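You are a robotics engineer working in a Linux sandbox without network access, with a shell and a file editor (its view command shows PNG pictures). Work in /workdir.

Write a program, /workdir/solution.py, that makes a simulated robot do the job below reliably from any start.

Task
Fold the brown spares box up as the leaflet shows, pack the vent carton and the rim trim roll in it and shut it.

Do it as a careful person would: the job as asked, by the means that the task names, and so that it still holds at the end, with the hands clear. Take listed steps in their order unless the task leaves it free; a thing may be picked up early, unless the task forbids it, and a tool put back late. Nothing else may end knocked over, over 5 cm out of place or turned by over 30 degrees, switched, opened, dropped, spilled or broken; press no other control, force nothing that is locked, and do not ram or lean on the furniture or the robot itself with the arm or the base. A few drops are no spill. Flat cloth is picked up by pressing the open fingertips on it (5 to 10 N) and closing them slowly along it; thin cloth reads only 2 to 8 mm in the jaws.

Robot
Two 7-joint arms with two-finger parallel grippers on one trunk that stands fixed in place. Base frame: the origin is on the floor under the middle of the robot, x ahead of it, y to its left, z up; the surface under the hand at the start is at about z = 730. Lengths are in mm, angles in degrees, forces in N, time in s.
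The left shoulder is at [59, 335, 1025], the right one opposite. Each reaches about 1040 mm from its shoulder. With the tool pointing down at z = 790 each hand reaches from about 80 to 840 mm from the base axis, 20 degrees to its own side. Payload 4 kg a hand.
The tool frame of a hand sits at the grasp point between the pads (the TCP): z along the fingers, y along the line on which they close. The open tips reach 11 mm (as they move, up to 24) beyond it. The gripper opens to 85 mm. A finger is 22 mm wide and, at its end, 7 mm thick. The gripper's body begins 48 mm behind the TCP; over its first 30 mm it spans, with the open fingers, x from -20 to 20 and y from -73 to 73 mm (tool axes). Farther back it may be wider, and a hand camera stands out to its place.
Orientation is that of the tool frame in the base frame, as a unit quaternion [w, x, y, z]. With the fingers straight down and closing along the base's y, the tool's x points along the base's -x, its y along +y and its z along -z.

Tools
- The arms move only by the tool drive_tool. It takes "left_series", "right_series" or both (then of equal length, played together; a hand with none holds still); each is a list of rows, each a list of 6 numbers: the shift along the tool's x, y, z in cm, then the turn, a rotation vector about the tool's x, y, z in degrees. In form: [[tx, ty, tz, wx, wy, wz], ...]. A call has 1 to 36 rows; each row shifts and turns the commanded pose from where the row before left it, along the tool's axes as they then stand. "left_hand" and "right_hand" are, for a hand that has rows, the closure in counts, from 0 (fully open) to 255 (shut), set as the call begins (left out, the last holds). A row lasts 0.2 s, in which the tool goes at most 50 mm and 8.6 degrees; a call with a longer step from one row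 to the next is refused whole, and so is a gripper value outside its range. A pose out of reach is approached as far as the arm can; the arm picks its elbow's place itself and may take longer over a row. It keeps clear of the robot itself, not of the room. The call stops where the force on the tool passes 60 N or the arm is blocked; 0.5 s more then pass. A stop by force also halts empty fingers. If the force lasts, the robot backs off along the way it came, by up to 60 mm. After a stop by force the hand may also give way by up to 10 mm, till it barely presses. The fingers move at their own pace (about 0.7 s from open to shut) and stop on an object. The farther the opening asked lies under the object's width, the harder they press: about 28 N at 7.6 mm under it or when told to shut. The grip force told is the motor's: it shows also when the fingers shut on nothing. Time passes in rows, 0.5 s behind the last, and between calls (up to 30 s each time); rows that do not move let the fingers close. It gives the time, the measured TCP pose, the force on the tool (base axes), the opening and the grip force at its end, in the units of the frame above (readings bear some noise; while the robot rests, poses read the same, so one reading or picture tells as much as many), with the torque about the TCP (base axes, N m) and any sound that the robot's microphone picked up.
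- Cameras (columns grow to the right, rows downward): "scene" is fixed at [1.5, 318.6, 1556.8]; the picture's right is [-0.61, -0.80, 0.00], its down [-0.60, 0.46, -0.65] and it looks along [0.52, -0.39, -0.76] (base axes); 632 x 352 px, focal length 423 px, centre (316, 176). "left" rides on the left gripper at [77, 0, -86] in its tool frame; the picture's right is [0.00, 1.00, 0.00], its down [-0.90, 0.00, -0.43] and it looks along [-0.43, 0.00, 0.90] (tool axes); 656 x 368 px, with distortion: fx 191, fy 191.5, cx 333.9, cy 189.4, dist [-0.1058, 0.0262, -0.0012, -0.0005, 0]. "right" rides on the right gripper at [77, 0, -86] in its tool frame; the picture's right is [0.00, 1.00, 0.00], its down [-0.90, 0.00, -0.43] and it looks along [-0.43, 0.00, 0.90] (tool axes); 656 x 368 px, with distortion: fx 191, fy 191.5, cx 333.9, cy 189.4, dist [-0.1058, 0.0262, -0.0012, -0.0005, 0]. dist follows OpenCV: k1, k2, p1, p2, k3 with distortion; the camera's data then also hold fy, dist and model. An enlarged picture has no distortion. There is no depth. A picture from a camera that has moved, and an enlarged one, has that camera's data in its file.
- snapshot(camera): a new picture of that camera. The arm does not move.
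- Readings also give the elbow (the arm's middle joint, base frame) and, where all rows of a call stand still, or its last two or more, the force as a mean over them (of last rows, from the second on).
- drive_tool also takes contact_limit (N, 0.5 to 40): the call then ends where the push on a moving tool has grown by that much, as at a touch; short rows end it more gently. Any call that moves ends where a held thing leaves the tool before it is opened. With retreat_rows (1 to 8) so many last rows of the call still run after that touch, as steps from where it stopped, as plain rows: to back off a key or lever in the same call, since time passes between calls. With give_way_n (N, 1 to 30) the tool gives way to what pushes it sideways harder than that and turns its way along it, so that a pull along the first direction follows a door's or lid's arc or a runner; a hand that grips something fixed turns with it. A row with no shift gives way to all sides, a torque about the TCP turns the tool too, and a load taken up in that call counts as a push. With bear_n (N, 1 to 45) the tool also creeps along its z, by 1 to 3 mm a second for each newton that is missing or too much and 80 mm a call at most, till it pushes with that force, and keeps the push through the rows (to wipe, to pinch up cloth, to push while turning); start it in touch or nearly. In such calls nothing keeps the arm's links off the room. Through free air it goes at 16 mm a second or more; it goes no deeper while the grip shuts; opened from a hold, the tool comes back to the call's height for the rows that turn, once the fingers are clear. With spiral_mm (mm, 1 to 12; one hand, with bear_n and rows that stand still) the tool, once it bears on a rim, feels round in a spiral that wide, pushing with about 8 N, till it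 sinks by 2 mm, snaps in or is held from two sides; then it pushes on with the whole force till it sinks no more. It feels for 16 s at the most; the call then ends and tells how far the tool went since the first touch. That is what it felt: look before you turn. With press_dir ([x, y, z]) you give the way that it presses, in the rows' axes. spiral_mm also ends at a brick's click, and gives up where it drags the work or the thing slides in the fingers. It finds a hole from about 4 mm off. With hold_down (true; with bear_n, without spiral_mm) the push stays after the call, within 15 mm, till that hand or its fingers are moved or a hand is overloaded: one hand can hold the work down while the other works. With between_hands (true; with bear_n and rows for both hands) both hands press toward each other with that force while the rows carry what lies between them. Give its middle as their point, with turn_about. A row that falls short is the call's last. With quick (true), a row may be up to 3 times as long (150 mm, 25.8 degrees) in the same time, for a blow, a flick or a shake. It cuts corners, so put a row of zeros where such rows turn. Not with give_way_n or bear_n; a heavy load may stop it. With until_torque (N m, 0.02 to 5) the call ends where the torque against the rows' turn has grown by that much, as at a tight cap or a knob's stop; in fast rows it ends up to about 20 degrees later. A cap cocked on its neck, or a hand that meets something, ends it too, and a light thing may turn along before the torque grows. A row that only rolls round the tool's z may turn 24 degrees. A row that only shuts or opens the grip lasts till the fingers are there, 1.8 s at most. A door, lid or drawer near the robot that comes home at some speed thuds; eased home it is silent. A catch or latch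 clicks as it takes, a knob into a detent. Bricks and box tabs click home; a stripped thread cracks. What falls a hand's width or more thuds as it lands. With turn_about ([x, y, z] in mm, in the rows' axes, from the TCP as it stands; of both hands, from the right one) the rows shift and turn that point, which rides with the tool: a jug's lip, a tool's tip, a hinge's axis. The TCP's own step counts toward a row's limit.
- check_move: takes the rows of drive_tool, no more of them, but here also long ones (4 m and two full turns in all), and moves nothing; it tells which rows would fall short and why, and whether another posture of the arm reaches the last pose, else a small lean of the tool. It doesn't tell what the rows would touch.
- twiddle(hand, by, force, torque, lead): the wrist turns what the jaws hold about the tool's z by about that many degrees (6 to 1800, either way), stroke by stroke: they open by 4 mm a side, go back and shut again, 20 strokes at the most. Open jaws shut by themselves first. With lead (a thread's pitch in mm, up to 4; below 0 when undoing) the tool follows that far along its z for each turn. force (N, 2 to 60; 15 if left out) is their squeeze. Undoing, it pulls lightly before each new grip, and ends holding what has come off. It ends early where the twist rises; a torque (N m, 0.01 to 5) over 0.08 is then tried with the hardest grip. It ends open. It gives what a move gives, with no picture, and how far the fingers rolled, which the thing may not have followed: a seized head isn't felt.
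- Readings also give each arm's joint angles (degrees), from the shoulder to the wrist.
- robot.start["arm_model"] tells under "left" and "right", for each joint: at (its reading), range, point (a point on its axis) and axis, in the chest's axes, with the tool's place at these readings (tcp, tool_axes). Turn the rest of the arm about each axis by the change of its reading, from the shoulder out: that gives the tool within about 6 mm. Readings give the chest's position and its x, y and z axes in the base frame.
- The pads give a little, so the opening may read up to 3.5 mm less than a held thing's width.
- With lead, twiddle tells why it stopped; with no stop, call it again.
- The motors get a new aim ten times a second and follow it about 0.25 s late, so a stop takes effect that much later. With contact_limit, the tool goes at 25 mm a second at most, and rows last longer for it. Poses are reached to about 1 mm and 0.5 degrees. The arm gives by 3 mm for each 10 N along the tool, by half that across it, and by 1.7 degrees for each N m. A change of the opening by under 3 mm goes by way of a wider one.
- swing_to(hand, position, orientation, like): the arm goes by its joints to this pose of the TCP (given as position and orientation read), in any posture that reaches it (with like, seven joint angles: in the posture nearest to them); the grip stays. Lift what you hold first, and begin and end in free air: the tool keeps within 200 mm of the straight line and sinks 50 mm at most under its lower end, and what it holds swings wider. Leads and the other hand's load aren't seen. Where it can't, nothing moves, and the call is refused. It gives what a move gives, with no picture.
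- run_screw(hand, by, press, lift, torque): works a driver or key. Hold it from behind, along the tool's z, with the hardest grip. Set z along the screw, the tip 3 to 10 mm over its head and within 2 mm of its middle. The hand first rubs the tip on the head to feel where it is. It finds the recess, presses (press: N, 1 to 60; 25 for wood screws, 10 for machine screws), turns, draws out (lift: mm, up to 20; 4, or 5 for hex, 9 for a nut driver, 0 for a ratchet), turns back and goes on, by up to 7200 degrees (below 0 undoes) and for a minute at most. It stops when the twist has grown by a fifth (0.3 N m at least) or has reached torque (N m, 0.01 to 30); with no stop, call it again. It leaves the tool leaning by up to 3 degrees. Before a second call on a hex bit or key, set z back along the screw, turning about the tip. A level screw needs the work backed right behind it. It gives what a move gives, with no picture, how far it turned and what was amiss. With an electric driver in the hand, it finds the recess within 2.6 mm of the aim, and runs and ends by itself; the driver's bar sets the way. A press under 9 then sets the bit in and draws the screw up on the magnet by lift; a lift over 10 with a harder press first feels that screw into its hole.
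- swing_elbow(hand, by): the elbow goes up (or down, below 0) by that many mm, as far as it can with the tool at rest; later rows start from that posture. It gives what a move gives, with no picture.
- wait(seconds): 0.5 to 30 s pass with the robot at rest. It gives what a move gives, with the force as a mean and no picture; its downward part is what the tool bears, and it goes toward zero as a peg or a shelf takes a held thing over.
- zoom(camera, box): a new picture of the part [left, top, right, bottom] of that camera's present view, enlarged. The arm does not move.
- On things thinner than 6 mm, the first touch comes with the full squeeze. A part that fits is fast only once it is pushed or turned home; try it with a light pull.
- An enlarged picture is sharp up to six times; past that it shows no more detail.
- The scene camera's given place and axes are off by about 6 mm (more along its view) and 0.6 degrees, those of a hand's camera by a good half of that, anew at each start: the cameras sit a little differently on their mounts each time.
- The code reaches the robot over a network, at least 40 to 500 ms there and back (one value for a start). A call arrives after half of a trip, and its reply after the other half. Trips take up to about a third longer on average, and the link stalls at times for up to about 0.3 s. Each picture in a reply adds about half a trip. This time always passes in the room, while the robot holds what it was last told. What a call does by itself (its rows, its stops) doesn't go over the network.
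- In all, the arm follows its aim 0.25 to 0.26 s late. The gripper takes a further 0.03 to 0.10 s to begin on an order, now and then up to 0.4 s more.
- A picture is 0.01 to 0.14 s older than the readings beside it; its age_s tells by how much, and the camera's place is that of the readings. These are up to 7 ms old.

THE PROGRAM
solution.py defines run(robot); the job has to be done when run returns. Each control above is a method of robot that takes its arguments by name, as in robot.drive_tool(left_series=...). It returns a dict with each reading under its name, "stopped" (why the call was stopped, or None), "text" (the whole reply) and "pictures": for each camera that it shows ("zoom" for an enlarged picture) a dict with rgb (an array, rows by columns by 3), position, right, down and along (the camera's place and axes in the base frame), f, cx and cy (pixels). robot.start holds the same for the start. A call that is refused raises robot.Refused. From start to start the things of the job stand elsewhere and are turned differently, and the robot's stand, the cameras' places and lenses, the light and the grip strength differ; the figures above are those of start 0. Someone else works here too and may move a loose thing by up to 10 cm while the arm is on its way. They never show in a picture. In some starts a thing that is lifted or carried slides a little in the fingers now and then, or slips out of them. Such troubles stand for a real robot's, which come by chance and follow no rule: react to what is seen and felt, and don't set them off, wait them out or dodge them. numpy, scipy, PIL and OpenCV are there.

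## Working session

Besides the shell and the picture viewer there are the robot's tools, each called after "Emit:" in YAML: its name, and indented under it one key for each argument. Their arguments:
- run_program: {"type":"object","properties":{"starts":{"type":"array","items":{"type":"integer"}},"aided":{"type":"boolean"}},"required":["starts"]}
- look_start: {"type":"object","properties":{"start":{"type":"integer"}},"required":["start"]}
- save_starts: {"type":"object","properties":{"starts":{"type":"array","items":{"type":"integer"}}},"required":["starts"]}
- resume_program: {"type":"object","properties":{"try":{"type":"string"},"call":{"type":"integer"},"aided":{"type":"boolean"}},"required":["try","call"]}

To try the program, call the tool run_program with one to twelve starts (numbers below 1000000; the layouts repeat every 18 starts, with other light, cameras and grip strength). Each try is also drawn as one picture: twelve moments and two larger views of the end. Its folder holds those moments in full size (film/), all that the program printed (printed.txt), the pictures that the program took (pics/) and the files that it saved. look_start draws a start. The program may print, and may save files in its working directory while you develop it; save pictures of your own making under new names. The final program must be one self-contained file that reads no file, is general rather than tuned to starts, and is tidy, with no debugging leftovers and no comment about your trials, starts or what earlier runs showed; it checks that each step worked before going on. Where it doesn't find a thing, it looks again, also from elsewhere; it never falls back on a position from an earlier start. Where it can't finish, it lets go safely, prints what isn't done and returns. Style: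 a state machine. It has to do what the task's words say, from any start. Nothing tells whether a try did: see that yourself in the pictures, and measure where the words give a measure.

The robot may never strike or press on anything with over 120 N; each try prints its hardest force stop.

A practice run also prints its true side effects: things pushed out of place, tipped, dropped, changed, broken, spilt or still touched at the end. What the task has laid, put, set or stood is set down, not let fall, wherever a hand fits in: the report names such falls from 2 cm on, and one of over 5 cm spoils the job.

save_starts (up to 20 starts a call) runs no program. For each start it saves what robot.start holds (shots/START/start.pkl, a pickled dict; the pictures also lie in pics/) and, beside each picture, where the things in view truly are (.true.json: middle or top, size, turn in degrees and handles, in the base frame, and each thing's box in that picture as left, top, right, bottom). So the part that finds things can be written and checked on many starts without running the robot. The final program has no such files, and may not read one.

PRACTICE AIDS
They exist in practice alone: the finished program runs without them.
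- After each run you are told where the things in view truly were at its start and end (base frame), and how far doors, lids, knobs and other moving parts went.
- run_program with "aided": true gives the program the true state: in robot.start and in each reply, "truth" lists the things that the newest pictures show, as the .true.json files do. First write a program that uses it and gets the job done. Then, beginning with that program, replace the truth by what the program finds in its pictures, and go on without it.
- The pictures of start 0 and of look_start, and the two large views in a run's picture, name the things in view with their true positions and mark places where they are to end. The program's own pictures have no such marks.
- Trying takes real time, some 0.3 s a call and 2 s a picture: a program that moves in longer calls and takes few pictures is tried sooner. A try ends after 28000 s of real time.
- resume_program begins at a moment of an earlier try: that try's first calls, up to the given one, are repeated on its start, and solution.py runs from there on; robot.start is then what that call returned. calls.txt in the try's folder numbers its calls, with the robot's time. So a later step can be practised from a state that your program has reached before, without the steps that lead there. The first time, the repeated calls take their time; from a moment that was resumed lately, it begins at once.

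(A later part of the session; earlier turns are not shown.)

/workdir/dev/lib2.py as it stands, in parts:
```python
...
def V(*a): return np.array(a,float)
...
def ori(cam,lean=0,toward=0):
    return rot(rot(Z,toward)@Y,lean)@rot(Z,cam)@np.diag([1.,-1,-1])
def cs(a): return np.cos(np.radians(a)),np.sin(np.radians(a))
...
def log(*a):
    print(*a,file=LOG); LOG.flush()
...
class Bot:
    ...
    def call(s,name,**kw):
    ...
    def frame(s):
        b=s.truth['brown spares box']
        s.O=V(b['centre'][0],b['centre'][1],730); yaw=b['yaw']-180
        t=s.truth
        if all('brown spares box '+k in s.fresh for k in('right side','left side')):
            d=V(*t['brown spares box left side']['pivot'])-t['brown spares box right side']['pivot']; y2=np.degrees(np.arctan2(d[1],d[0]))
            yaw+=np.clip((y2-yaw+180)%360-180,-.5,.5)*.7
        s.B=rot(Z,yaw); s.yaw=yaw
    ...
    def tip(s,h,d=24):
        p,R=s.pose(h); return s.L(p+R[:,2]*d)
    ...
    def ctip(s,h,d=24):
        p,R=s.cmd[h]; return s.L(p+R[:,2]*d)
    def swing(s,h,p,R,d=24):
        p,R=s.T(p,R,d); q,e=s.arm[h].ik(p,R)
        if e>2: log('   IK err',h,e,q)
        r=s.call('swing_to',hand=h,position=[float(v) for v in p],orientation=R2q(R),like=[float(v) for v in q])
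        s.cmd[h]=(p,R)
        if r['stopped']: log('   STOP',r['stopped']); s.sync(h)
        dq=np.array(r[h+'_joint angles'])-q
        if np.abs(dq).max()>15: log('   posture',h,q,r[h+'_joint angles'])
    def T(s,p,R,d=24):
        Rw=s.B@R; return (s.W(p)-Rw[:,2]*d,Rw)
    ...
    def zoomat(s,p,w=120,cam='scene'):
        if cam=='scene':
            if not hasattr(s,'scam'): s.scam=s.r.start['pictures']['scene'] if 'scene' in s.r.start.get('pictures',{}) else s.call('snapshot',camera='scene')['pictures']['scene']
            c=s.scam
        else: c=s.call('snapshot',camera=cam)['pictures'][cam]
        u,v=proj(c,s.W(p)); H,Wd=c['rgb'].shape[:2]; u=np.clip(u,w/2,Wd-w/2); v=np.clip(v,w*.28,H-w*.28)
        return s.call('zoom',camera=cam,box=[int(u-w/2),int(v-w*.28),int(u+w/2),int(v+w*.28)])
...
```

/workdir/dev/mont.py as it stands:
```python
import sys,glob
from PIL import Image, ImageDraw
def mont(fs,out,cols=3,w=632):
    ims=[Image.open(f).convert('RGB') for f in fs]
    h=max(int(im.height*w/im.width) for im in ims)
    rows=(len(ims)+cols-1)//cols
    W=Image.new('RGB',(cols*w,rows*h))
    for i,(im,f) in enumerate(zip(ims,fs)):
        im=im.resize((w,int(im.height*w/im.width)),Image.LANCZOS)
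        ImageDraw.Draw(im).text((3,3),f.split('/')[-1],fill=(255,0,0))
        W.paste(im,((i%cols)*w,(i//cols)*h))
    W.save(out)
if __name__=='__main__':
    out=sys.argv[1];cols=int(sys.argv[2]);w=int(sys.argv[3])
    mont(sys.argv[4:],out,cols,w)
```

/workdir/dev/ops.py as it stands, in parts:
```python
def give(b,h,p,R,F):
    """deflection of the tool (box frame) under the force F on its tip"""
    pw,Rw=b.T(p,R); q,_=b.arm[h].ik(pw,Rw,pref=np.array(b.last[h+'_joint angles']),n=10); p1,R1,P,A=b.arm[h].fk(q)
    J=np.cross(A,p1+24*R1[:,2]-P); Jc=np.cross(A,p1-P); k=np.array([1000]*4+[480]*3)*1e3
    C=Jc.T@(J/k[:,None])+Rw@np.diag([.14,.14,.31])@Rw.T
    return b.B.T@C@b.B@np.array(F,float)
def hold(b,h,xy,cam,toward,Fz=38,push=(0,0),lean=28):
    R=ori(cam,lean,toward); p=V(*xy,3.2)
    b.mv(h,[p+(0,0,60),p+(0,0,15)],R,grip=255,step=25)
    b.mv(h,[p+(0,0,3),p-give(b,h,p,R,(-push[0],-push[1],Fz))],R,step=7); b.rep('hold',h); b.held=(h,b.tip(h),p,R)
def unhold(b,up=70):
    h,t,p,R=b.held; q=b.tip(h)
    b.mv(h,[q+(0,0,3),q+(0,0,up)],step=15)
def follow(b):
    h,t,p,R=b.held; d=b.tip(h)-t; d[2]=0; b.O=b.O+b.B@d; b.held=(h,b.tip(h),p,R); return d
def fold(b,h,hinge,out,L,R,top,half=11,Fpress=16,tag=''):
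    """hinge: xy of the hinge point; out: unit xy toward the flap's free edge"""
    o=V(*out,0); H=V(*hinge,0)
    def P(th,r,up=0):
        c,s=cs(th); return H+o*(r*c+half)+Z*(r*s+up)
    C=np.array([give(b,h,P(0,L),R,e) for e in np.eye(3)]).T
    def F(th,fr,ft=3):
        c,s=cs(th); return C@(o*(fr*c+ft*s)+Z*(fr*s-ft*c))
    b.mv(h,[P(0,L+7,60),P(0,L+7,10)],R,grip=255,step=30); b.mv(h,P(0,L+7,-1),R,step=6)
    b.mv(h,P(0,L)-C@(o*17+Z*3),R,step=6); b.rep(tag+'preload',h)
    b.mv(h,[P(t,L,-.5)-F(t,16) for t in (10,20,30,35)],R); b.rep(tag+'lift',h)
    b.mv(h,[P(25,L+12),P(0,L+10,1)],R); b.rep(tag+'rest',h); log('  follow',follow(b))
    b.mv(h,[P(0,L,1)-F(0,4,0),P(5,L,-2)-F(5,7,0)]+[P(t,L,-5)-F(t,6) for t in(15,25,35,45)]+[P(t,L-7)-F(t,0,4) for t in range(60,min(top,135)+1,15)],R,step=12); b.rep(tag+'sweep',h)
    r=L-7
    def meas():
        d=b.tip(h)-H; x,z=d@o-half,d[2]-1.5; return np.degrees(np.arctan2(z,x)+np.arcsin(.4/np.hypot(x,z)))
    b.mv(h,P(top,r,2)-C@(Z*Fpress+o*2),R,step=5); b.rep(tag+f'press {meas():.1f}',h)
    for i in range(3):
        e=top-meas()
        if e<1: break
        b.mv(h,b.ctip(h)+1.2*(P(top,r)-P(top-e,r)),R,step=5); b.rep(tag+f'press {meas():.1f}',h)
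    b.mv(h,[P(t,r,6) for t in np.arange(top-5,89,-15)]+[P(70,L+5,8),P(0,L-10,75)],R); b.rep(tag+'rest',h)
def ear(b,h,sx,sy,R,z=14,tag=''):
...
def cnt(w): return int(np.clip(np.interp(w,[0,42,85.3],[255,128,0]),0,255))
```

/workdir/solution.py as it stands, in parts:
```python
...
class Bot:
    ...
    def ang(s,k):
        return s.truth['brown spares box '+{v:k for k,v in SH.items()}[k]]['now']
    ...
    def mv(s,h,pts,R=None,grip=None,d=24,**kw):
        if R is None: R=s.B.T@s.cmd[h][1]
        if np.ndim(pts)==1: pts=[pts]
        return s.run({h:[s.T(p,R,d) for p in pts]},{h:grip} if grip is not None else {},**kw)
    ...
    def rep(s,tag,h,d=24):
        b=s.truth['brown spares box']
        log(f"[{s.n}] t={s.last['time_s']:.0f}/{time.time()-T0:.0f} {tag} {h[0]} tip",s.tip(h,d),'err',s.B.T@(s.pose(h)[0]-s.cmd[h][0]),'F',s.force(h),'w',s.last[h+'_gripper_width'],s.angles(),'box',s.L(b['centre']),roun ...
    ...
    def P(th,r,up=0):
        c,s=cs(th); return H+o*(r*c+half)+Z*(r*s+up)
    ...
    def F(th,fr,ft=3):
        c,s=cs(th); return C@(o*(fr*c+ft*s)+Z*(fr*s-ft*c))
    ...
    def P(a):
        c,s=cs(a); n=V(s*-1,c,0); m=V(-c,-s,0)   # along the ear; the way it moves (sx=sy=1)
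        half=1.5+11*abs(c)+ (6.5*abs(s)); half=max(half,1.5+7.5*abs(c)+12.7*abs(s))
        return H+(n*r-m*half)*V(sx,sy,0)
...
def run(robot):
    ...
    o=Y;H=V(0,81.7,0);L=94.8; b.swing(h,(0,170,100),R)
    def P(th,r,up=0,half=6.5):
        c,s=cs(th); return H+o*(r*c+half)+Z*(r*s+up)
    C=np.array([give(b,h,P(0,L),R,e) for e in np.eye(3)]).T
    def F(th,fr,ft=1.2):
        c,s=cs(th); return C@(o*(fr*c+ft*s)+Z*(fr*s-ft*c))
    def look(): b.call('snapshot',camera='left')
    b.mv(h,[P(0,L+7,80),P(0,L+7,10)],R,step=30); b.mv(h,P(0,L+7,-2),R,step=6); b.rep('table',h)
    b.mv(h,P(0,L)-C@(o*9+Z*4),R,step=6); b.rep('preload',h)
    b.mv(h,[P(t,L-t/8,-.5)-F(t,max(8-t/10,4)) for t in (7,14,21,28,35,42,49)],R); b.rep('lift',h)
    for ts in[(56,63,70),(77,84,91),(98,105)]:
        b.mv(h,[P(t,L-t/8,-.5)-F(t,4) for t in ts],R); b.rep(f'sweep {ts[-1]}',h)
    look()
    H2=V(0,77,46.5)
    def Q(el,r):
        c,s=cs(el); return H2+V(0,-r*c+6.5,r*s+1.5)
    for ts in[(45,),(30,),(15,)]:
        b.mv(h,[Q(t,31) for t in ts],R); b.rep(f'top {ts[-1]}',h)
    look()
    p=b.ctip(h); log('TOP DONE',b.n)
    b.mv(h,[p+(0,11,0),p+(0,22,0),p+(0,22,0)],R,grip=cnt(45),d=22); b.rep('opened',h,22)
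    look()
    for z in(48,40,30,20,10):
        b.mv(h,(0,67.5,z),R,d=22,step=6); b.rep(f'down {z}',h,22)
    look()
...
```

Emit:
resume_program:
  try: "016_start4"
  call: 62
  aided: true

```text
start 4: the program ran to its end; ended at 202 s after 38 calls; force stops 0; side effects: none; picture: runs/018_start4/film.png
truly, at the start (base frame, mm): brown spares box middle [466.0, -7.0, 731.0], turned 174.0 degrees; vent carton middle [385.0, 251.0, 744.0], turned 99.0 degrees; brown spares box inside top [466.0, -9.0, 733.0], turned 174.0 degrees; rim trim roll middle [594.0, 234.0, 740.0], turned 11.0 degrees; brown spares box inner wall middle [482.0, 147.0, 731.0], turned to 0.0 degrees (shut 90.0, open 0.0); brown spares box back wall middle [456.0, -111.0, 731.0], turned to -0.0 degrees (shut 90.0, open 0.0); brown spares box wall top middle [479.0, 122.0, 731.0], turned to -0.0 degrees (shut 90.0, open 0.0); brown spares box front wall middle [477.0, 96.0, 731.0], turned to -0.0 degrees (shut 90.0, open 0.0); brown spares box lid middle [446.0, -210.0, 731.0], turned to 0.0 degrees (shut 90.0, open 0.0); brown spares box right back ear middle [337.0, -98.0, 731.0], turned to 0.0 degrees (shut 90.0, open 0.0); brown spares box left front ear middle [595.0, 87.0, 731.0], turned to -0.0 degrees (shut 90.0, open 0.0); brown spares box left back ear middle [574.0, -123.0, 731.0], turned to 0.0 degrees (shut 90.0, open 0.0); brown spares box right side middle [348.0, 5.0, 731.0], turned to 0.0 degrees (shut 90.0, open 0.0); brown spares box right lid wing middle [337.0, -201.0, 731.0], turned to 0.0 degrees (shut 90.0, open 0.0); brown spares box left side middle [585.0, -19.0, 731.0], turned to 0.0 degrees (shut 90.0, open 0.0); brown spares box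 left lid wing middle [554.0, -224.0, 731.0], turned to 0.0 degrees (shut 90.0, open 0.0)
truly, at the end (base frame, mm): brown spares box middle [460.0, -6.0, 731.0], turned 174.0 degrees; vent carton middle [385.0, 251.0, 744.0], turned 99.0 degrees; brown spares box inside top [460.0, -7.0, 733.0], turned 174.0 degrees; rim trim roll middle [594.0, 234.0, 740.0], turned 11.0 degrees; brown spares box lid middle [440.0, -208.0, 732.0], turned to -0.0 degrees (shut 90.0, open 0.0); brown spares box inner wall middle [475.0, 149.0, 732.0], turned to -0.7 degrees (shut 90.0, open 0.0); brown spares box lid flap middle [431.0, -302.0, 731.0], turned to 0.0 degrees (shut 90.0, open 0.0); brown spares box wall top middle [473.0, 124.0, 732.0], turned to -0.6 degrees (shut 90.0, open 0.0); brown spares box back wall middle [450.0, -110.0, 732.0], turned to 0.0 degrees (shut 90.0, open 0.0); brown spares box left lid wing middle [549.0, -222.0, 732.0], turned to 0.0 degrees (shut 90.0, open 0.0); brown spares box right lid wing middle [331.0, -201.0, 732.0], turned to 0.0 degrees (shut 90.0, open 0.0); brown spares box left back ear middle [528.0, -92.0, 759.0], turned to 87.4 degrees (shut 90.0, open 0.0); brown spares box right back ear middle [377.0, -78.0, 759.0], turned to 87.1 degrees (shut 90.0, open 0.0); brown spares box front wall middle [470.0, 98.0, 732.0], turned to 0.7 degrees (shut 90.0, open 0.0); brown spares box right front ear middle [395.0, 82.0, 759.0], turned to 83.6 degrees (shut 90.0, open 0.0); brown spares box left front ear middle [541.0, 66.0, 759.0], turned to 88.7 degrees (shut 90.0, open 0.0)
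truly, parts that move: brown spares box inner wall turns from 90 (shut) to 0 (open) degrees: 0 at the start, -0.7 to 0 on the way, -0.7 at the end; brown spares box back wall turns from 90 (shut) to 0 (open) degrees: -0 at the start, -0 to 0.3 on the way, 0 at the end; brown spares box wall top turns from 90 (shut) to 0 (open) degrees: -0 at the start, -0.6 to -0 on the way, -0.6 at the end; brown spares box front wall turns from 90 (shut) to 0 (open) degrees: -0 at the start, -0 to 0.8 on the way, 0.7 at the end; brown spares box lid turns from 90 (shut) to 0 (open) degrees: 0 at the start, -0.3 to 0 on the way, -0 at the end; brown spares box right back ear turns from 90 (shut) to 0 (open) degrees: 0 at the start, 0 to 87.1 on the way, 87.1 at the end; brown spares box left front ear turns from 90 (shut) to 0 (open) degrees: -0 at the start, -0 to 88.8 on the way, 88.7 at the end; brown spares box left back ear turns from 90 (shut) to 0 (open) degrees: 0 at the start, 0 to 87.4 on the way, 87.4 at the end
```

```bash
cd /workdir; d=$(ls -d runs/*|tail -1); cat $d/log.txt | sed 's/NBE=[^ ]* //;s/FBE=[^ ]* //'; python3 dev/mont.py m1.png 3 600 $(ls $d/pics/*left.png | tail -6)
```

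```text
[6] t=166/13 table l tip [  0.4 189.8  -0.2] err [ 0.4 -0.2  1.8] F [-1.7  0.4  6.5] w 0.1 NS=78 FS=78 NFE=84 FFE=89 box [0. 0. 1.] 0.2 0
[7] t=168/15 preload l tip [  0.2 181.6  -0.1] err [0.9 4.9 1.3] F [0.  8.3 3. ] w 0.1 NS=78 FS=78 NFE=84 FFE=89 box [0. 0. 1.] 0.2 0
[8] t=170/18 lift l tip [ -0.3 144.1  66.2] err [0.1 0.3 0.7] F [ 0.5  1.2 -0.6] w 0.1 NS=78 FS=78 NFE=84 FFE=89 FW=1 WT=-1 IW=-1 box [0. 0. 1.] 0.2 0
[9] t=171/20 sweep 70 l tip [ -0.3 115.9  78.5] err [ 0.2 -0.  -0.3] F [ 1.2  0.6 -0.1] w 0.1 NS=78 FS=78 NFE=84 FFE=89 FW=1 WT=-1 IW=-1 box [0. 0. 1.] 0.2 0
[10] t=172/22 sweep 91 l tip [-0.3 86.6 81.8] err [0.4 0.5 0.9] F [0.4 0.1 0.5] w 0.1 NS=78 FS=78 NFE=84 FFE=89 FW=1 WT=-1 IW=-1 box [0. 0. 1.] 0.2 0
[11] t=174/24 sweep 105 l tip [-0.2 67.  76.7] err [ 0.6 -0.2  0.4] F [-0.5 -1.2 -0.4] w 0.1 NS=78 FS=78 NFE=84 FFE=89 FW=1 WT=-1 IW=-1 box [0. 0. 1.] 0.2 0
[13] t=175/27 top 45 l tip [ 1.1 61.3 69.9] err [ 1.1 -0.2 -0. ] F [ 0.  -0.1  1.4] w 0.1 NS=78 FS=78 NFE=84 FFE=89 FW=1 WT=-1 IW=-1 box [0. 0. 1.] 0.2 0
[14] t=176/28 top 30 l tip [ 0.5 56.4 63.6] err [ 0.5 -0.2  0.1] F [-0.3 -0.7 -0.7] w 0.1 NS=78 FS=78 NFE=84 FFE=89 FW=1 WT=-1 IW=-1 box [0. 0. 1.] 0.2 0
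[15] t=177/29 top 15 l tip [ 0.4 53.7 55.9] err [ 0.5  0.2 -0.1] F [0.1 0.5 0. ] w 0.1 NS=78 FS=78 NFE=84 FFE=89 FW=1 WT=-1 IW=-1 box [0. 0. 1.] 0.2 0
TOP DONE 16
[17] t=179/32 opened l tip [ 0.6 75.2 56.2] err [ 0.6 -0.3  0.2] F [0.4 0.2 0.1] w 45.8 NS=78 FS=78 NFE=84 FFE=89 FW=1 WT=-1 IW=-1 box [0. 0. 1.] 0.2 0
[19] t=180/35 down 48 l tip [ 1.6 67.  48.6] err [ 1.6 -0.5  0.6] F [0.6 0.4 0.9] w 45.8 NS=78 FS=78 NFE=84 FFE=89 FW=1 WT=-1 IW=-1 box [0. 0. 1.] 0.2 0
[20] t=181/36 down 40 l tip [ 0.2 67.5 39.7] err [ 0.2  0.  -0.3] F [0.4 0.3 0.3] w 45.8 NS=78 FS=78 NFE=84 FFE=89 FW=1 WT=-1 IW=-1 box [0. 0. 1.] 0.2 0
[21] t=182/38 down 30 l tip [ 0.8 68.2 30.2] err [0.8 0.8 0.2] F [ 0.3  0.5 -0.2] w 45.8 NS=78 FS=78 NFE=84 FFE=89 FW=1 WT=-1 IW=-1 box [0. 0. 1.] 0.2 0
[22] t=184/39 down 20 l tip [ 0.2 68.  20.1] err [0.3 0.5 0.1] F [ 0.  -0.2  0.8] w 45.8 NS=78 FS=78 NFE=84 FFE=89 FW=1 WT=-1 IW=-1 box [0. 0. 1.] 0.2 0
[23] t=185/40 down 10 l tip [ 0.  67.1 10.5] err [ 0.1 -0.3  0.5] F [0.2 0.7 0.3] w 45.8 NS=78 FS=78 NFE=84 FFE=89 FW=1 WT=-1 IW=-1 box [0. 0. 1.] 0.2 0
[25] t=186/43 close 36 l tip [ 0.9 65.2  6.6] err [ 0.9 -0.7  0.1] F [ 0.2 -0.2 -0.7] w 36.3 NS=78 FS=78 NFE=84 FFE=89 FW=1 WT=-1 IW=-1 box [0. 0. 1.] 0.2 0
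0.1
[26] t=187/44 close 28 l tip [ 1. 70.  7.] err [1.  0.1 0.5] F [ 0.6 -0.   0.6] w 28.6 NS=78 FS=78 NFE=84 FFE=89 FW=1 WT=-1 IW=-1 box [0. 0. 1.] 0.2 0
0.1
[27] t=188/45 close 20 l tip [ 1.2 74.4  5.9] err [ 1.2  0.4 -0.6] F [-0.5 -0.8  0.1] w 20.3 NS=78 FS=78 NFE=84 FFE=89 FW=1 WT=-1 IW=-1 box [0. 0. 1.] 0.2 0
0.1
[28] t=190/47 close 14 l tip [ 1.3 77.2  6.5] err [1.2 0.2 0. ] F [-0.3 -0.  -0.9] w 14.6 NS=78 FS=78 NFE=84 FFE=89 FW=1 WT=-1 IW=-1 box [0. 0. 1.] 0.2 0
0.1
[29] t=191/49 close 8 l tip [ 1.8 79.1  7.1] err [1.8 0.2 0.6] F [-0.5  0.2 -1.1] w 8.9 NS=78 FS=78 NFE=84 FFE=89 FW=1 WT=-1 IW=-1 box [0. 0. 1.] 0.2 0
0.0
[30] t=192/51 close 0 l tip [ 1.6 79.1  7.3] err [1.5 0.2 0.8] F [-0.1  0.1  0.1] w 0.0 NS=78 FS=78 NFE=84 FFE=89 FW=1 WT=-1 IW=-1 box [0. 0. 1.] 0.2 0
20.1
[33] t=196/56 released l tip [  0.6  79.1 100.8] err [0.5 1.2 0.8] F [ 0.1  0.4 -0.5] w 39.9 NS=78 FS=78 NFE=84 FFE=89 FW=1 WT=-1 IW=-1 box [0. 0. 1.] 0.2 0
[37] t=202/63 end l tip [  0.2 200.9 151. ] err [0.1 1.  1. ] F [-0.3  0.4 -0.3] w 39.9 NS=78? FS=78? NFE=84 FFE=89 FW=1 WT=-1 IW=-1 box [-1.9 -1.2  1. ] -0.8 0
```

View /workdir/m1.png

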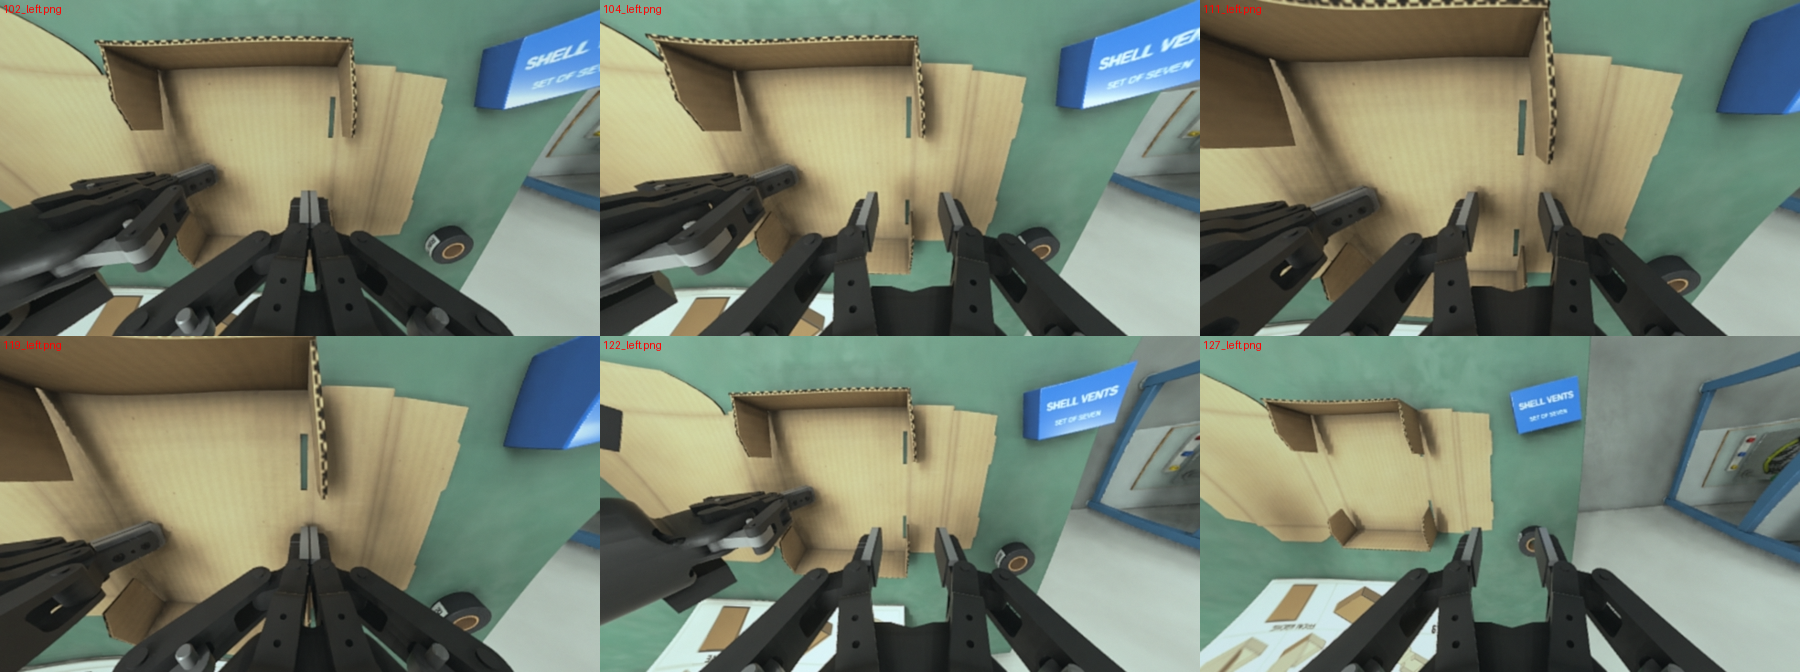

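```bash
cd /workdir; python3 - <<'E'
s=open('solution.py').read()
s=s.replace("C@(o*9+Z*4)","C@(o*12+Z*4)")
s=s.replace("""    b.mv(h,[P(t,L-t/8,-.5)-F(t,max(8-t/10,4)) for t in (7,14,21,28,35,42,49)],R); b.rep('lift',h)
    for ts in[(56,63,70),(77,84,91),(98,105)]:
        b.mv(h,[P(t,L-t/8,-.5)-F(t,4) for t in ts],R); b.rep(f'sweep {ts[-1]}',h)""","""    for ts in[(7,14,21,28,35),(42,49),(56,63),(70,77),(84,91)]:
        b.mv(h,[P(t,L-t*.22,-.5)-F(t,max(11-t/8,2)) for t in ts],R); b.rep(f'sweep {ts[-1]}',h)
        if b.ang('front wall'.replace('front wall','FW'))<5: return""")
s=s.replace("[(45,),(30,),(15,)]","[(75,60),(45,),(30,),(15,)]")
open('solution.py','w').write(s)
E
```

```text
(no output)
```

Emit:
resume_program:
  try: "016_start4"
  call: 62
  aided: true

```text
start 4: the program ran to its end; ended at 171 s after 9 calls; force stops 0; side effects: spares box is still touched; picture: runs/019_start4/film.png
truly, at the start (base frame, mm): brown spares box middle [466.0, -7.0, 731.0], turned 174.0 degrees; vent carton middle [385.0, 251.0, 744.0], turned 99.0 degrees; brown spares box inside top [466.0, -9.0, 733.0], turned 174.0 degrees; rim trim roll middle [594.0, 234.0, 740.0], turned 11.0 degrees; brown spares box inner wall middle [482.0, 147.0, 731.0], turned to 0.0 degrees (shut 90.0, open 0.0); brown spares box back wall middle [456.0, -111.0, 731.0], turned to -0.0 degrees (shut 90.0, open 0.0); brown spares box wall top middle [479.0, 122.0, 731.0], turned to -0.0 degrees (shut 90.0, open 0.0); brown spares box front wall middle [477.0, 96.0, 731.0], turned to -0.0 degrees (shut 90.0, open 0.0); brown spares box lid middle [446.0, -210.0, 731.0], turned to 0.0 degrees (shut 90.0, open 0.0); brown spares box right back ear middle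 [337.0, -98.0, 731.0], turned to 0.0 degrees (shut 90.0, open 0.0); brown spares box left front ear middle [595.0, 87.0, 731.0], turned to -0.0 degrees (shut 90.0, open 0.0); brown spares box left back ear middle [574.0, -123.0, 731.0], turned to 0.0 degrees (shut 90.0, open 0.0); brown spares box right side middle [348.0, 5.0, 731.0], turned to 0.0 degrees (shut 90.0, open 0.0); brown spares box right lid wing middle [337.0, -201.0, 731.0], turned to 0.0 degrees (shut 90.0, open 0.0); brown spares box left side middle [585.0, -19.0, 731.0], turned to 0.0 degrees (shut 90.0, open 0.0); brown spares box left lid wing middle [554.0, -224.0, 731.0], turned to 0.0 degrees (shut 90.0, open 0.0)
truly, at the end (base frame, mm): brown spares box middle [462.0, -5.0, 731.0], turned 175.0 degrees; vent carton middle [385.0, 251.0, 744.0], turned 99.0 degrees; brown spares box inside top [462.0, -7.0, 733.0], turned 175.0 degrees; rim trim roll middle [594.0, 234.0, 740.0], turned 11.0 degrees; brown spares box back wall middle [452.0, -109.0, 731.0], turned to 0.3 degrees (shut 90.0, open 0.0); brown spares box left back ear middle [530.0, -91.0, 759.0], turned to 87.4 degrees (shut 90.0, open 0.0); brown spares box right back ear middle [379.0, -77.0, 759.0], turned to 87.1 degrees (shut 90.0, open 0.0); brown spares box inner wall middle [477.0, 150.0, 735.0], turned to -1.6 degrees (shut 90.0, open 0.0); brown spares box wall top middle [475.0, 124.0, 733.0], turned to 6.0 degrees (shut 90.0, open 0.0); brown spares box front wall middle [472.0, 99.0, 732.0], turned to 0.7 degrees (shut 90.0, open 0.0); brown spares box right front ear middle [397.0, 83.0, 759.0], turned to 83.6 degrees (shut 90.0, open 0.0); brown spares box left front ear middle [543.0, 66.0, 759.0], turned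 to 88.7 degrees (shut 90.0, open 0.0); brown spares box left side middle [563.0, -15.0, 754.0], turned to 78.0 degrees (shut 90.0, open 0.0); brown spares box right side middle [361.0, 5.0, 754.0], turned to 78.3 degrees (shut 90.0, open 0.0); brown spares box lid middle [443.0, -207.0, 732.0], turned to -0.3 degrees (shut 90.0, open 0.0); brown spares box left lid wing middle [551.0, -221.0, 732.0], turned to 0.0 degrees (shut 90.0, open 0.0)
truly, parts that move: brown spares box inner wall turns from 90 (shut) to 0 (open) degrees: 0 at the start, -1.6 to 14.8 on the way, -1.6 at the end; brown spares box back wall turns from 90 (shut) to 0 (open) degrees: -0 at the start, -0 to 0.3 on the way, 0.3 at the end; brown spares box wall top turns from 90 (shut) to 0 (open) degrees: -0 at the start, -0 to 26 on the way, 6 at the end; brown spares box front wall turns from 90 (shut) to 0 (open) degrees: -0 at the start, -0 to 12.2 on the way, 0.7 at the end; brown spares box lid turns from 90 (shut) to 0 (open) degrees: 0 at the start, -0.3 to 0 on the way, -0.3 at the end; brown spares box right back ear turns from 90 (shut) to 0 (open) degrees: 0 at the start, 0 to 87.1 on the way, 87.1 at the end; brown spares box left front ear turns from 90 (shut) to 0 (open) degrees: -0 at the start, -0 to 88.8 on the way, 88.7 at the end; brown spares box left back ear turns from 90 (shut) to 0 (open) degrees: 0 at the start, 0 to 87.4 on the way, 87.4 at the end
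```

```bash
cd /workdir; d=$(ls -d runs/*|tail -1); cat $d/log.txt | sed 's/NBE=[^ ]* //;s/FBE=[^ ]* //'; python3 dev/mont.py m1.png 3 600 $(ls $d/pics/*left.png | tail -7|head -6)
```

```text
[6] t=166/12 table l tip [  0.7 190.6  -0.2] err [0.7 0.7 1.8] F [-1.2  1.1  6. ] w 0.1 NS=78 FS=78 NFE=84 FFE=89 box [0. 0. 1.] 0.2 0
[7] t=168/14 preload l tip [  0.5 181.8   0.1] err [1.1 7.4 1.3] F [1.1 9.6 4.2] w 0.1 NS=78 FS=78 NFE=84 FFE=89 box [0. 0. 1.] 0.2 0
[8] t=170/16 sweep 35 l tip [ -0.3 160.6  49.1] err [0.2 5.3 0.7] F [-0.6  7.   2.9] w 0.1 NS=78 FS=78 NFE=84 FFE=89 FW=12 WT=26 IW=15 box [0. 0. 1.] 0.2 0
[9] t=171/17 sweep 49 l tip [ -0.7 141.3  61.8] err [-0.3  0.9  0.1] F [ 0.3  0.6 -0.5] w 0.1 NS=78 FS=78 NFE=84 FFE=89 FW=1 WT=6 IW=-2 box [0. 0. 1.] 0.2 0
```

View /workdir/m1.png

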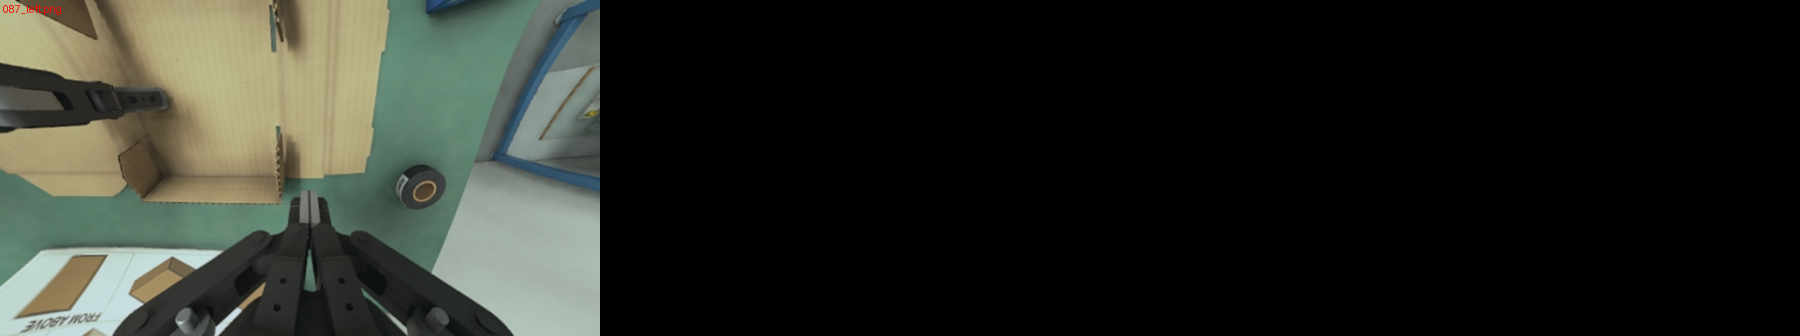

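```bash
cd /workdir; cat >> dev/ops.py <<'E'
def front_up(b,h,R,half=6.5):
    o=Y
    def P(th,r,up=0,y=81.7):
        c,s=cs(th); return V(0,y+r*c+half,r*s+up)
    L=94.8
    C=np.array([give(b,h,P(0,L),R,e) for e in np.eye(3)]).T
    def F(th,fr,ft=2):
        c,s=cs(th); return C@(o*(fr*c+ft*s)+Z*(fr*s-ft*c))
    b.mv(h,[P(0,L+7,80),P(0,L+7,10)],R,step=30,grip=255); b.mv(h,P(0,L+7,-2),R,step=6)
    b.mv(h,P(0,L)-C@(o*14+Z*4),R,step=6); b.rep('preload',h)
    b.mv(h,[P(t,47,-.5,129)-F(t,15) for t in (10,20,30,40,50)],R); b.rep('crease',h)
    b.mv(h,[P(35,62,0,129),P(0,L+15,1)],R); b.rep('rest',h); log('  follow',follow(b))
    b.mv(h,P(0,L-2,1)-F(0,3,0),R,step=6); b.rep('pre2',h)
    for ts in[(6,13,20,27),(34,41,48),(55,62),(69,76),(83,90)]:
        b.mv(h,[P(t,L-3-t*.17,-min(t/3,5))-F(t,max(7-t/10,1),1.5) for t in ts],R); b.rep(f'sweep {ts[-1]}',h)
E
cat dev/lib2.py dev/ops.py > solution.py; cat >> solution.py <<'E'
def run(robot):
    b=Bot(robot); b.call('snapshot',camera='scene'); b.call('snapshot',camera='left'); b.call('wait',seconds=.5); b.frame()
    h='left';R=ori(180); b.held=('right',b.tip('right'),0,0);b.swing(h,(0,170,100),R)
    def look(): b.call('snapshot',camera='left')
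    front_up(b,h,R)
    if b.ang('FW')<30: return
    look()
    H2=V(0,77,46.5)
    def Q(el,r):
        c,s=cs(el); return H2+V(0,-r*c+6.5,r*s+1.5)
    for ts in[(75,60),(45,),(30,),(15,)]:
        b.mv(h,[Q(t,31) for t in ts],R); b.rep(f'top {ts[-1]}',h)
    look()
    p=b.ctip(h); log('TOP DONE',b.n)
    b.mv(h,[p+(0,11,0),p+(0,22,0),p+(0,22,0)],R,grip=cnt(45),d=22); b.rep('opened',h,22)
    look()
    for z in(48,40,30,20,10):
        b.mv(h,(0,67.5,z),R,d=22,step=6); b.rep(f'down {z}',h,22)
    look()
    for w in(36,28,20,14,8,0):
        b.mv(h,[(0,84-max(w,10)/2,7)]*2,R,d=23.5,grip=cnt(w)); b.rep(f'close {w}',h); log(b.last['left_grasp_force'])
    look()
    b.mv(h,[(0,78,7)]*3,R,grip=cnt(40)); b.mv(h,(0,78,100),step=15); b.rep('released',h);look()
    b.mv(h,(0,200,150)); unhold(b); b.mv('right',(0,-200,150)); b.rep('end',h); look()
E
```

```text
(no output)
```

Emit:
resume_program:
  try: "016_start4"
  call: 62
  aided: true

```text
start 4: the program ran to its end; ended at 211 s after 43 calls; force stops 0; side effects: none; picture: runs/020_start4/film.png
truly, at the start (base frame, mm): brown spares box middle [466.0, -7.0, 731.0], turned 174.0 degrees; vent carton middle [385.0, 251.0, 744.0], turned 99.0 degrees; brown spares box inside top [466.0, -9.0, 733.0], turned 174.0 degrees; rim trim roll middle [594.0, 234.0, 740.0], turned 11.0 degrees; brown spares box inner wall middle [482.0, 147.0, 731.0], turned to 0.0 degrees (shut 90.0, open 0.0); brown spares box back wall middle [456.0, -111.0, 731.0], turned to -0.0 degrees (shut 90.0, open 0.0); brown spares box wall top middle [479.0, 122.0, 731.0], turned to -0.0 degrees (shut 90.0, open 0.0); brown spares box front wall middle [477.0, 96.0, 731.0], turned to -0.0 degrees (shut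 90.0, open 0.0); brown spares box lid middle [446.0, -210.0, 731.0], turned to 0.0 degrees (shut 90.0, open 0.0); brown spares box right back ear middle [337.0, -98.0, 731.0], turned to 0.0 degrees (shut 90.0, open 0.0); brown spares box left front ear middle [595.0, 87.0, 731.0], turned to -0.0 degrees (shut 90.0, open 0.0); brown spares box left back ear middle [574.0, -123.0, 731.0], turned to 0.0 degrees (shut 90.0, open 0.0); brown spares box right side middle [348.0, 5.0, 731.0], turned to 0.0 degrees (shut 90.0, open 0.0); brown spares box right lid wing middle [337.0, -201.0, 731.0], turned to 0.0 degrees (shut 90.0, open 0.0); brown spares box left side middle [585.0, -19.0, 731.0], turned to 0.0 degrees (shut 90.0, open 0.0); brown spares box left lid wing middle [554.0, -224.0, 731.0], turned to 0.0 degrees (shut 90.0, open 0.0)
truly, at the end (base frame, mm): brown spares box middle [458.0, -4.0, 731.0], turned 175.0 degrees; vent carton middle [385.0, 251.0, 744.0], turned 99.0 degrees; brown spares box inside top [458.0, -6.0, 733.0], turned 175.0 degrees; rim trim roll middle [594.0, 234.0, 740.0], turned 11.0 degrees; brown spares box lid middle [440.0, -207.0, 732.0], turned to -0.0 degrees (shut 90.0, open 0.0); brown spares box wall top middle [466.0, 74.0, 777.0], turned to 76.5 degrees (shut 90.0, open 0.0); brown spares box lid flap middle [431.0, -301.0, 731.0], turned to 0.0 degrees (shut 90.0, open 0.0); brown spares box back wall middle [449.0, -108.0, 732.0], turned to 0.0 degrees (shut 90.0, open 0.0); brown spares box right lid wing middle [331.0, -200.0, 732.0], turned to 0.0 degrees (shut 90.0, open 0.0); brown spares box left lid wing middle [548.0, -220.0, 732.0], turned to 0.0 degrees (shut 90.0, open 0.0); brown spares box front wall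 middle [466.0, 77.0, 754.0], turned to 89.5 degrees (shut 90.0, open 0.0); brown spares box inner wall middle [465.0, 70.0, 756.0], turned to 102.4 degrees (shut 90.0, open 0.0); brown spares box right back ear middle [380.0, -77.0, 755.0], turned to 87.0 degrees (shut 90.0, open 0.0); brown spares box left back ear middle [523.0, -90.0, 755.0], turned to 87.3 degrees (shut 90.0, open 0.0); brown spares box right front ear middle [397.0, 80.0, 755.0], turned to 89.6 degrees (shut 90.0, open 0.0); brown spares box right side middle [362.0, 4.0, 754.0], turned to 88.5 degrees (shut 90.0, open 0.0)
truly, parts that move: brown spares box inner wall turns from 90 (shut) to 0 (open) degrees: 0 at the start, 0 to 109.5 on the way, 102.4 at the end; brown spares box back wall turns from 90 (shut) to 0 (open) degrees: -0 at the start, -0 to 0.4 on the way, 0 at the end; brown spares box wall top turns from 90 (shut) to 0 (open) degrees: -0 at the start, -0 to 98.4 on the way, 76.5 at the end; brown spares box front wall turns from 90 (shut) to 0 (open) degrees: -0 at the start, -0.1 to 91.3 on the way, 89.5 at the end; brown spares box lid turns from 90 (shut) to 0 (open) degrees: 0 at the start, -0.4 to 0 on the way, -0 at the end; brown spares box right back ear turns from 90 (shut) to 0 (open) degrees: 0 at the start, 0 to 87.1 on the way, 87 at the end; brown spares box left front ear turns from 90 (shut) to 0 (open) degrees: -0 at the start, -0 to 99.9 on the way, 89.6 at the end; brown spares box left back ear turns from 90 (shut) to 0 (open) degrees: 0 at the start, 0 to 87.4 on the way, 87.3 at the end
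```

```bash
cd /workdir; d=$(ls -d runs/*|tail -1); cat $d/log.txt | sed 's/NBE=[^ ]* //;s/FBE=[^ ]* //'; python3 dev/mont.py m1.png 3 600 $(ls $d/pics/*left.png | tail -7|head -6)
```

```text
[7] t=168/15 preload l tip [  1.  181.5   0.1] err [1.7 8.5 1.2] F [ 1.2 11.3  4.6] w 0.1 NS=78 FS=78 NFE=84 FFE=89 box [0. 0. 1.] 0.2 0
[8] t=169/18 crease l tip [  0.4 166.7  33.7] err [2.1 8.3 2.6] F [ 0.1 11.9  5.6] w 0.1 NS=78 FS=78 NFE=84 FFE=89 WT=25 IW=22 box [0. 0. 1.] 0.2 0
[9] t=170/20 rest l tip [  0.1 198.7   1.9] err [0.1 0.8 0.9] F [ 1.2  0.7 -0.1] w 0.1 NS=78 FS=78 NFE=84 FFE=89 WT=7 IW=5 box [0. 0. 1.] 0.2 0
  follow [-0.  -0.1  0. ]
[10] t=172/21 pre2 l tip [ -0.5 187.    2.8] err [-0.4  8.   1.6] F [-2.9 10.7  3.2] w 0.1 NS=78 FS=78 NFE=84 FFE=89 WT=8 IW=6 box [0.  0.1 1. ] 0.2 0
[11] t=174/23 sweep 27 l tip [  0.1 168.   36.3] err [0.3 5.3 1.7] F [-2.7  6.8  3.2] w 0.1 NS=78 FS=78 NFE=84 FFE=89 FW=6 WT=29 IW=22 box [ 0.1 -0.9  1. ] -0.8 0
[12] t=175/25 sweep 48 l tip [  0.3 145.   57. ] err [ 0.5  2.7 -0. ] F [-1.   4.1  0.5] w 0.1 NS=78 FS=78 NFE=84 FFE=89 FW=20 WT=41 IW=22 box [ 0.1 -0.9  1. ] -0.8 0
[13] t=176/27 sweep 62 l tip [  0.4 127.8  67.2] err [0.5 2.8 0.4] F [0.5 3.5 1.4] w 0.1 NS=78 FS=78 NFE=84 FFE=89 FW=34 WT=42 IW=21 box [ 0.1 -0.9  1. ] -0.8 0
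[14] t=177/28 sweep 76 l tip [  0.3 108.2  71.7] err [0.4 2.1 0.4] F [-0.4  1.9  2.7] w 0.1 NS=78 FS=78 NFE=84 FFE=89 FW=46 WT=46 IW=21 box [ 0.1 -0.9  1. ] -0.8 0
[15] t=178/29 sweep 90 l tip [ 0.2 87.  72.4] err [ 0.5 -0.   1.3] F [-0.6  1.2  3.2] w 0.1 NS=78 FS=78 NFE=84 FFE=89 FW=61 WT=48 IW=21 box [ 0.1 -0.9  1. ] -0.8 0
[17] t=180/33 top 60 l tip [ 0.6 68.  75.6] err [0.6 0.  0.8] F [-0.9  0.9  1.7] w 0.1 NS=78 FS=78 NFE=87 FFE=89 FW=79 WT=41 IW=16 box [ 0.1 -0.9  1. ] -0.8 0
[18] t=181/34 top 45 l tip [ 1.3 62.  72.2] err [1.3 0.5 2.3] F [0.5 1.6 2.8] w 0.1 NS=78 FS=78 NFE=88 FFE=89 FW=83 WT=43 IW=16 box [ 0.1 -0.9  1. ] -0.8 0
[19] t=182/36 top 30 l tip [ 1.4 56.3 66.9] err [ 1.3 -0.3  3.4] F [-0.3 -0.1  5.9] w 0.1 NS=79 FS=79 NFE=92 FFE=93 FW=85 WT=48 IW=20 box [ 0.1 -0.9  1. ] -0.8 0
[20] t=182/37 top 15 l tip [ 1.2 52.5 60.2] err [ 1.1 -0.8  4.2] F [-0.2 -0.8  6.7] w 0.1 NS=81 FS=81 NFE=95 FFE=96 FW=86 WT=56 IW=22 box [ 0.1 -0.9  1. ] -0.8 0
TOP DONE 21
[22] t=184/41 opened l tip [ 1.3 73.3 59. ] err [ 1.2 -2.1  3. ] F [-0.8 -1.6  3.8] w 45.3 NS=82 FS=82 NFE=96 FFE=98 FW=89 WT=56 IW=19 box [ 0.1 -0.9  1. ] -0.8 0
[24] t=186/43 down 48 l tip [ 1.3 66.1 51.7] err [ 1.2 -1.3  3.7] F [-0.7 -0.3  5.8] w 46.2 NS=83 FS=83 NFE=98 FFE=100 FW=91 WT=58 IW=27 box [ 0.1 -0.9  1. ] -0.8 0
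[25] t=187/45 down 40 l tip [ 1.2 64.4 44.5] err [ 1.1 -2.8  4.5] F [-1.5 -1.2  7. ] w 47.0 NS=85 FS=86 NFE=98 FFE=99 FW=91 WT=65 IW=30 box [ 0.1 -0.9  1. ] -0.8 0
[26] t=188/47 down 30 l tip [ 1.2 66.3 32.2] err [ 1.1 -1.   2.2] F [-1.5 -0.2  3.3] w 46.9 NS=89 FS=89 NFE=94 FFE=94 FW=91 WT=87 IW=29 box [0.  0.1 1. ] -0.8 0
[27] t=189/48 down 20 l tip [ 1.5 65.5 23.7] err [ 1.4 -1.9  3.7] F [ 0.2 -1.3  5.9] w 47.5 NS=90 FS=90 NFE=93 FFE=93 FW=91 WT=98 IW=29 box [0.  0.1 1. ] -0.8 0
[28] t=191/51 down 10 l tip [ 1.7 64.3 13.4] err [ 1.6 -3.   3.4] F [-0.4 -2.2  5.7] w 49.1 NS=90 FS=90 NFE=92 FFE=92 FW=91 WT=98 IW=42 box [0.  0.1 1. ] -0.8 0
[30] t=192/55 close 36 l tip [ 1.9 65.8 10.1] err [ 1.7 -0.2  3.6] F [0.6 1.4 5.4] w 36.8 NS=90 FS=90 NFE=91 FFE=91 FW=91 WT=98 IW=52 box [0.  0.1 1. ] -0.8 0
3.3
[31] t=194/56 close 28 l tip [ 0.2 68.1  5.5] err [ 0.4 -2.  -1. ] F [ 0.5 -3.6 -0.3] w 38.1 NS=89 FS=89 NFE=89 FFE=89 FW=84 WT=51 IW=89 box [0.  0.1 1. ] -0.8 0
19.6
[32] t=195/59 close 20 l tip [ 1.  74.7  6.5] err [0.9 0.7 0. ] F [-0.7  0.1 -0.1] w 21.2 NS=88 FS=88 NFE=90 FFE=90 FW=88 WT=74 IW=90 box [-0.1  2.1  1. ] 0.2 0
1.4
[33] t=197/61 close 14 l tip [ 1.  76.9  7.1] err [1.  0.  0.6] F [ 0.1 -2.3  0.5] w 16.4 NS=88 FS=88 NFE=90 FFE=90 FW=89 WT=75 IW=96 box [-0.1  2.1  1. ] 0.2 0
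7.0
[34] t=199/63 close 8 l tip [ 1.  79.1  7.3] err [0.9 0.2 0.8] F [ 2.4 -2.4  0.5] w 11.5 NS=88 FS=88 NFE=90 FFE=90 FW=90 WT=70 IW=107 box [-0.1  2.1  1. ] 0.2 0
9.5
[35] t=200/66 close 0 l tip [ 1.  80.4  7.4] err [0.9 1.4 0.9] F [ 2.1 -1.   1.7] w 9.3 NS=88 FS=88 NFE=90 FFE=90 FW=90 WT=71 IW=110 box [-0.1  2.1  1. ] 0.2 0
24.9
[38] t=205/74 released l tip [ 0.7 78.1 99.7] err [ 0.6  0.1 -0.3] F [ 0.6 -0.2 -0.4] w 40.7 NS=88 FS=88 NFE=90 FFE=90 FW=90 WT=76 IW=103 box [-0.1  2.1  1. ] 0.2 0
[42] t=210/81 end l tip [ -0.9 201.1 149.9] err [-0.9  1.2 -0.1] F [ 0.9 -0.7  0.4] w 40.7 NS=88? FS=88? NFE=90 FFE=90 FW=90 WT=76 IW=102 box [-4.   0.7  1. ] 0.2 0
```

View /workdir/m1.png

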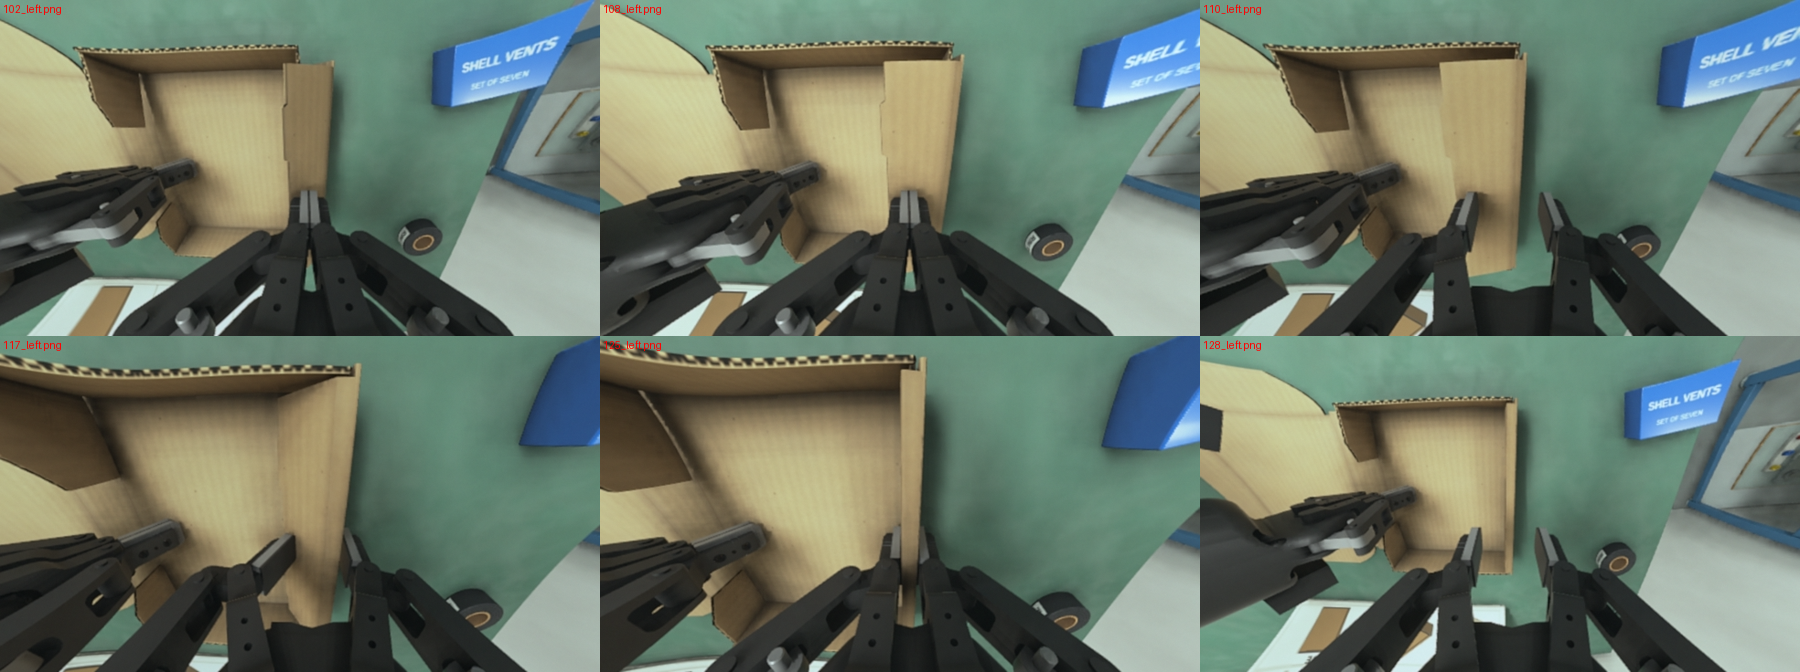

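```bash
cd /workdir; python3 - <<'E'
s=open('dev/ops.py').read()
s=s.replace("def fold(b,h,hinge,out,L,R,top,half=11,Fpress=16,tag=''):","def fold(b,h,hinge,out,L,R,top,half=11,Fpress=16,tag='',dwell=0):")
s=s.replace("    b.mv(h,[P(t,r,6) for t in np.arange(top-5","    if dwell: b.call('wait',seconds=dwell); b.rep('dwell',h)\n    b.mv(h,[P(t,r,6) for t in np.arange(top-5")
s+='''
def begin(robot):
    b=Bot(robot)
    for c in('scene','left','right'): b.call('snapshot',camera=c)
    b.call('wait',seconds=.5); b.frame(); return b
'''
open('dev/ops.py','w').write(s)
E
cat dev/lib2.py dev/ops.py > solution.py; cat >> solution.py <<'E'
def run(robot):
    b=begin(robot)
    h='left';R=ori(180); b.swing(h,(0,78,100),R); b.mv(h,(0,78.3,55),grip=255)
    for z in(48,44,40,36):
        b.mv(h,(0,78.3,z),step=4); b.rep('press top',h)
    b.mv(h,(0,78.3,100)); b.rep('released',h); b.zoomat((-50,75,10),150,'left')
    b.mv(h,(0,100,150)); b.frame()
    b.swing('left',(-40,-150,150),ori(180,28,90)); b.swing('right',(150,-215,120),ori(0))
    hold(b,'left',(-40,-209),180,90,push=(8,0))
    fold(b,'right',(92,-215),(1,0),36.5,ori(0),135,Fpress=4)
    unhold(b)
    b.run({'left':[b.T((0,-80,150),ori(180,28,90))],'right':[b.T((0,-320,150),ori(0))]})
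    b.swing('left',(40,-100,150),ori(360,28,90)); b.swing('right',(-150,-260,150),ori(180)); b.frame()
    hold(b,'left',(40,-209),360,90,push=(-8,0))
    fold(b,'right',(-92,-215),(-1,0),36.5,ori(180),135,Fpress=4,dwell=25)
    b.call('wait',seconds=10); b.rep('later','right')
    unhold(b)
E
```

```text
(no output)
```

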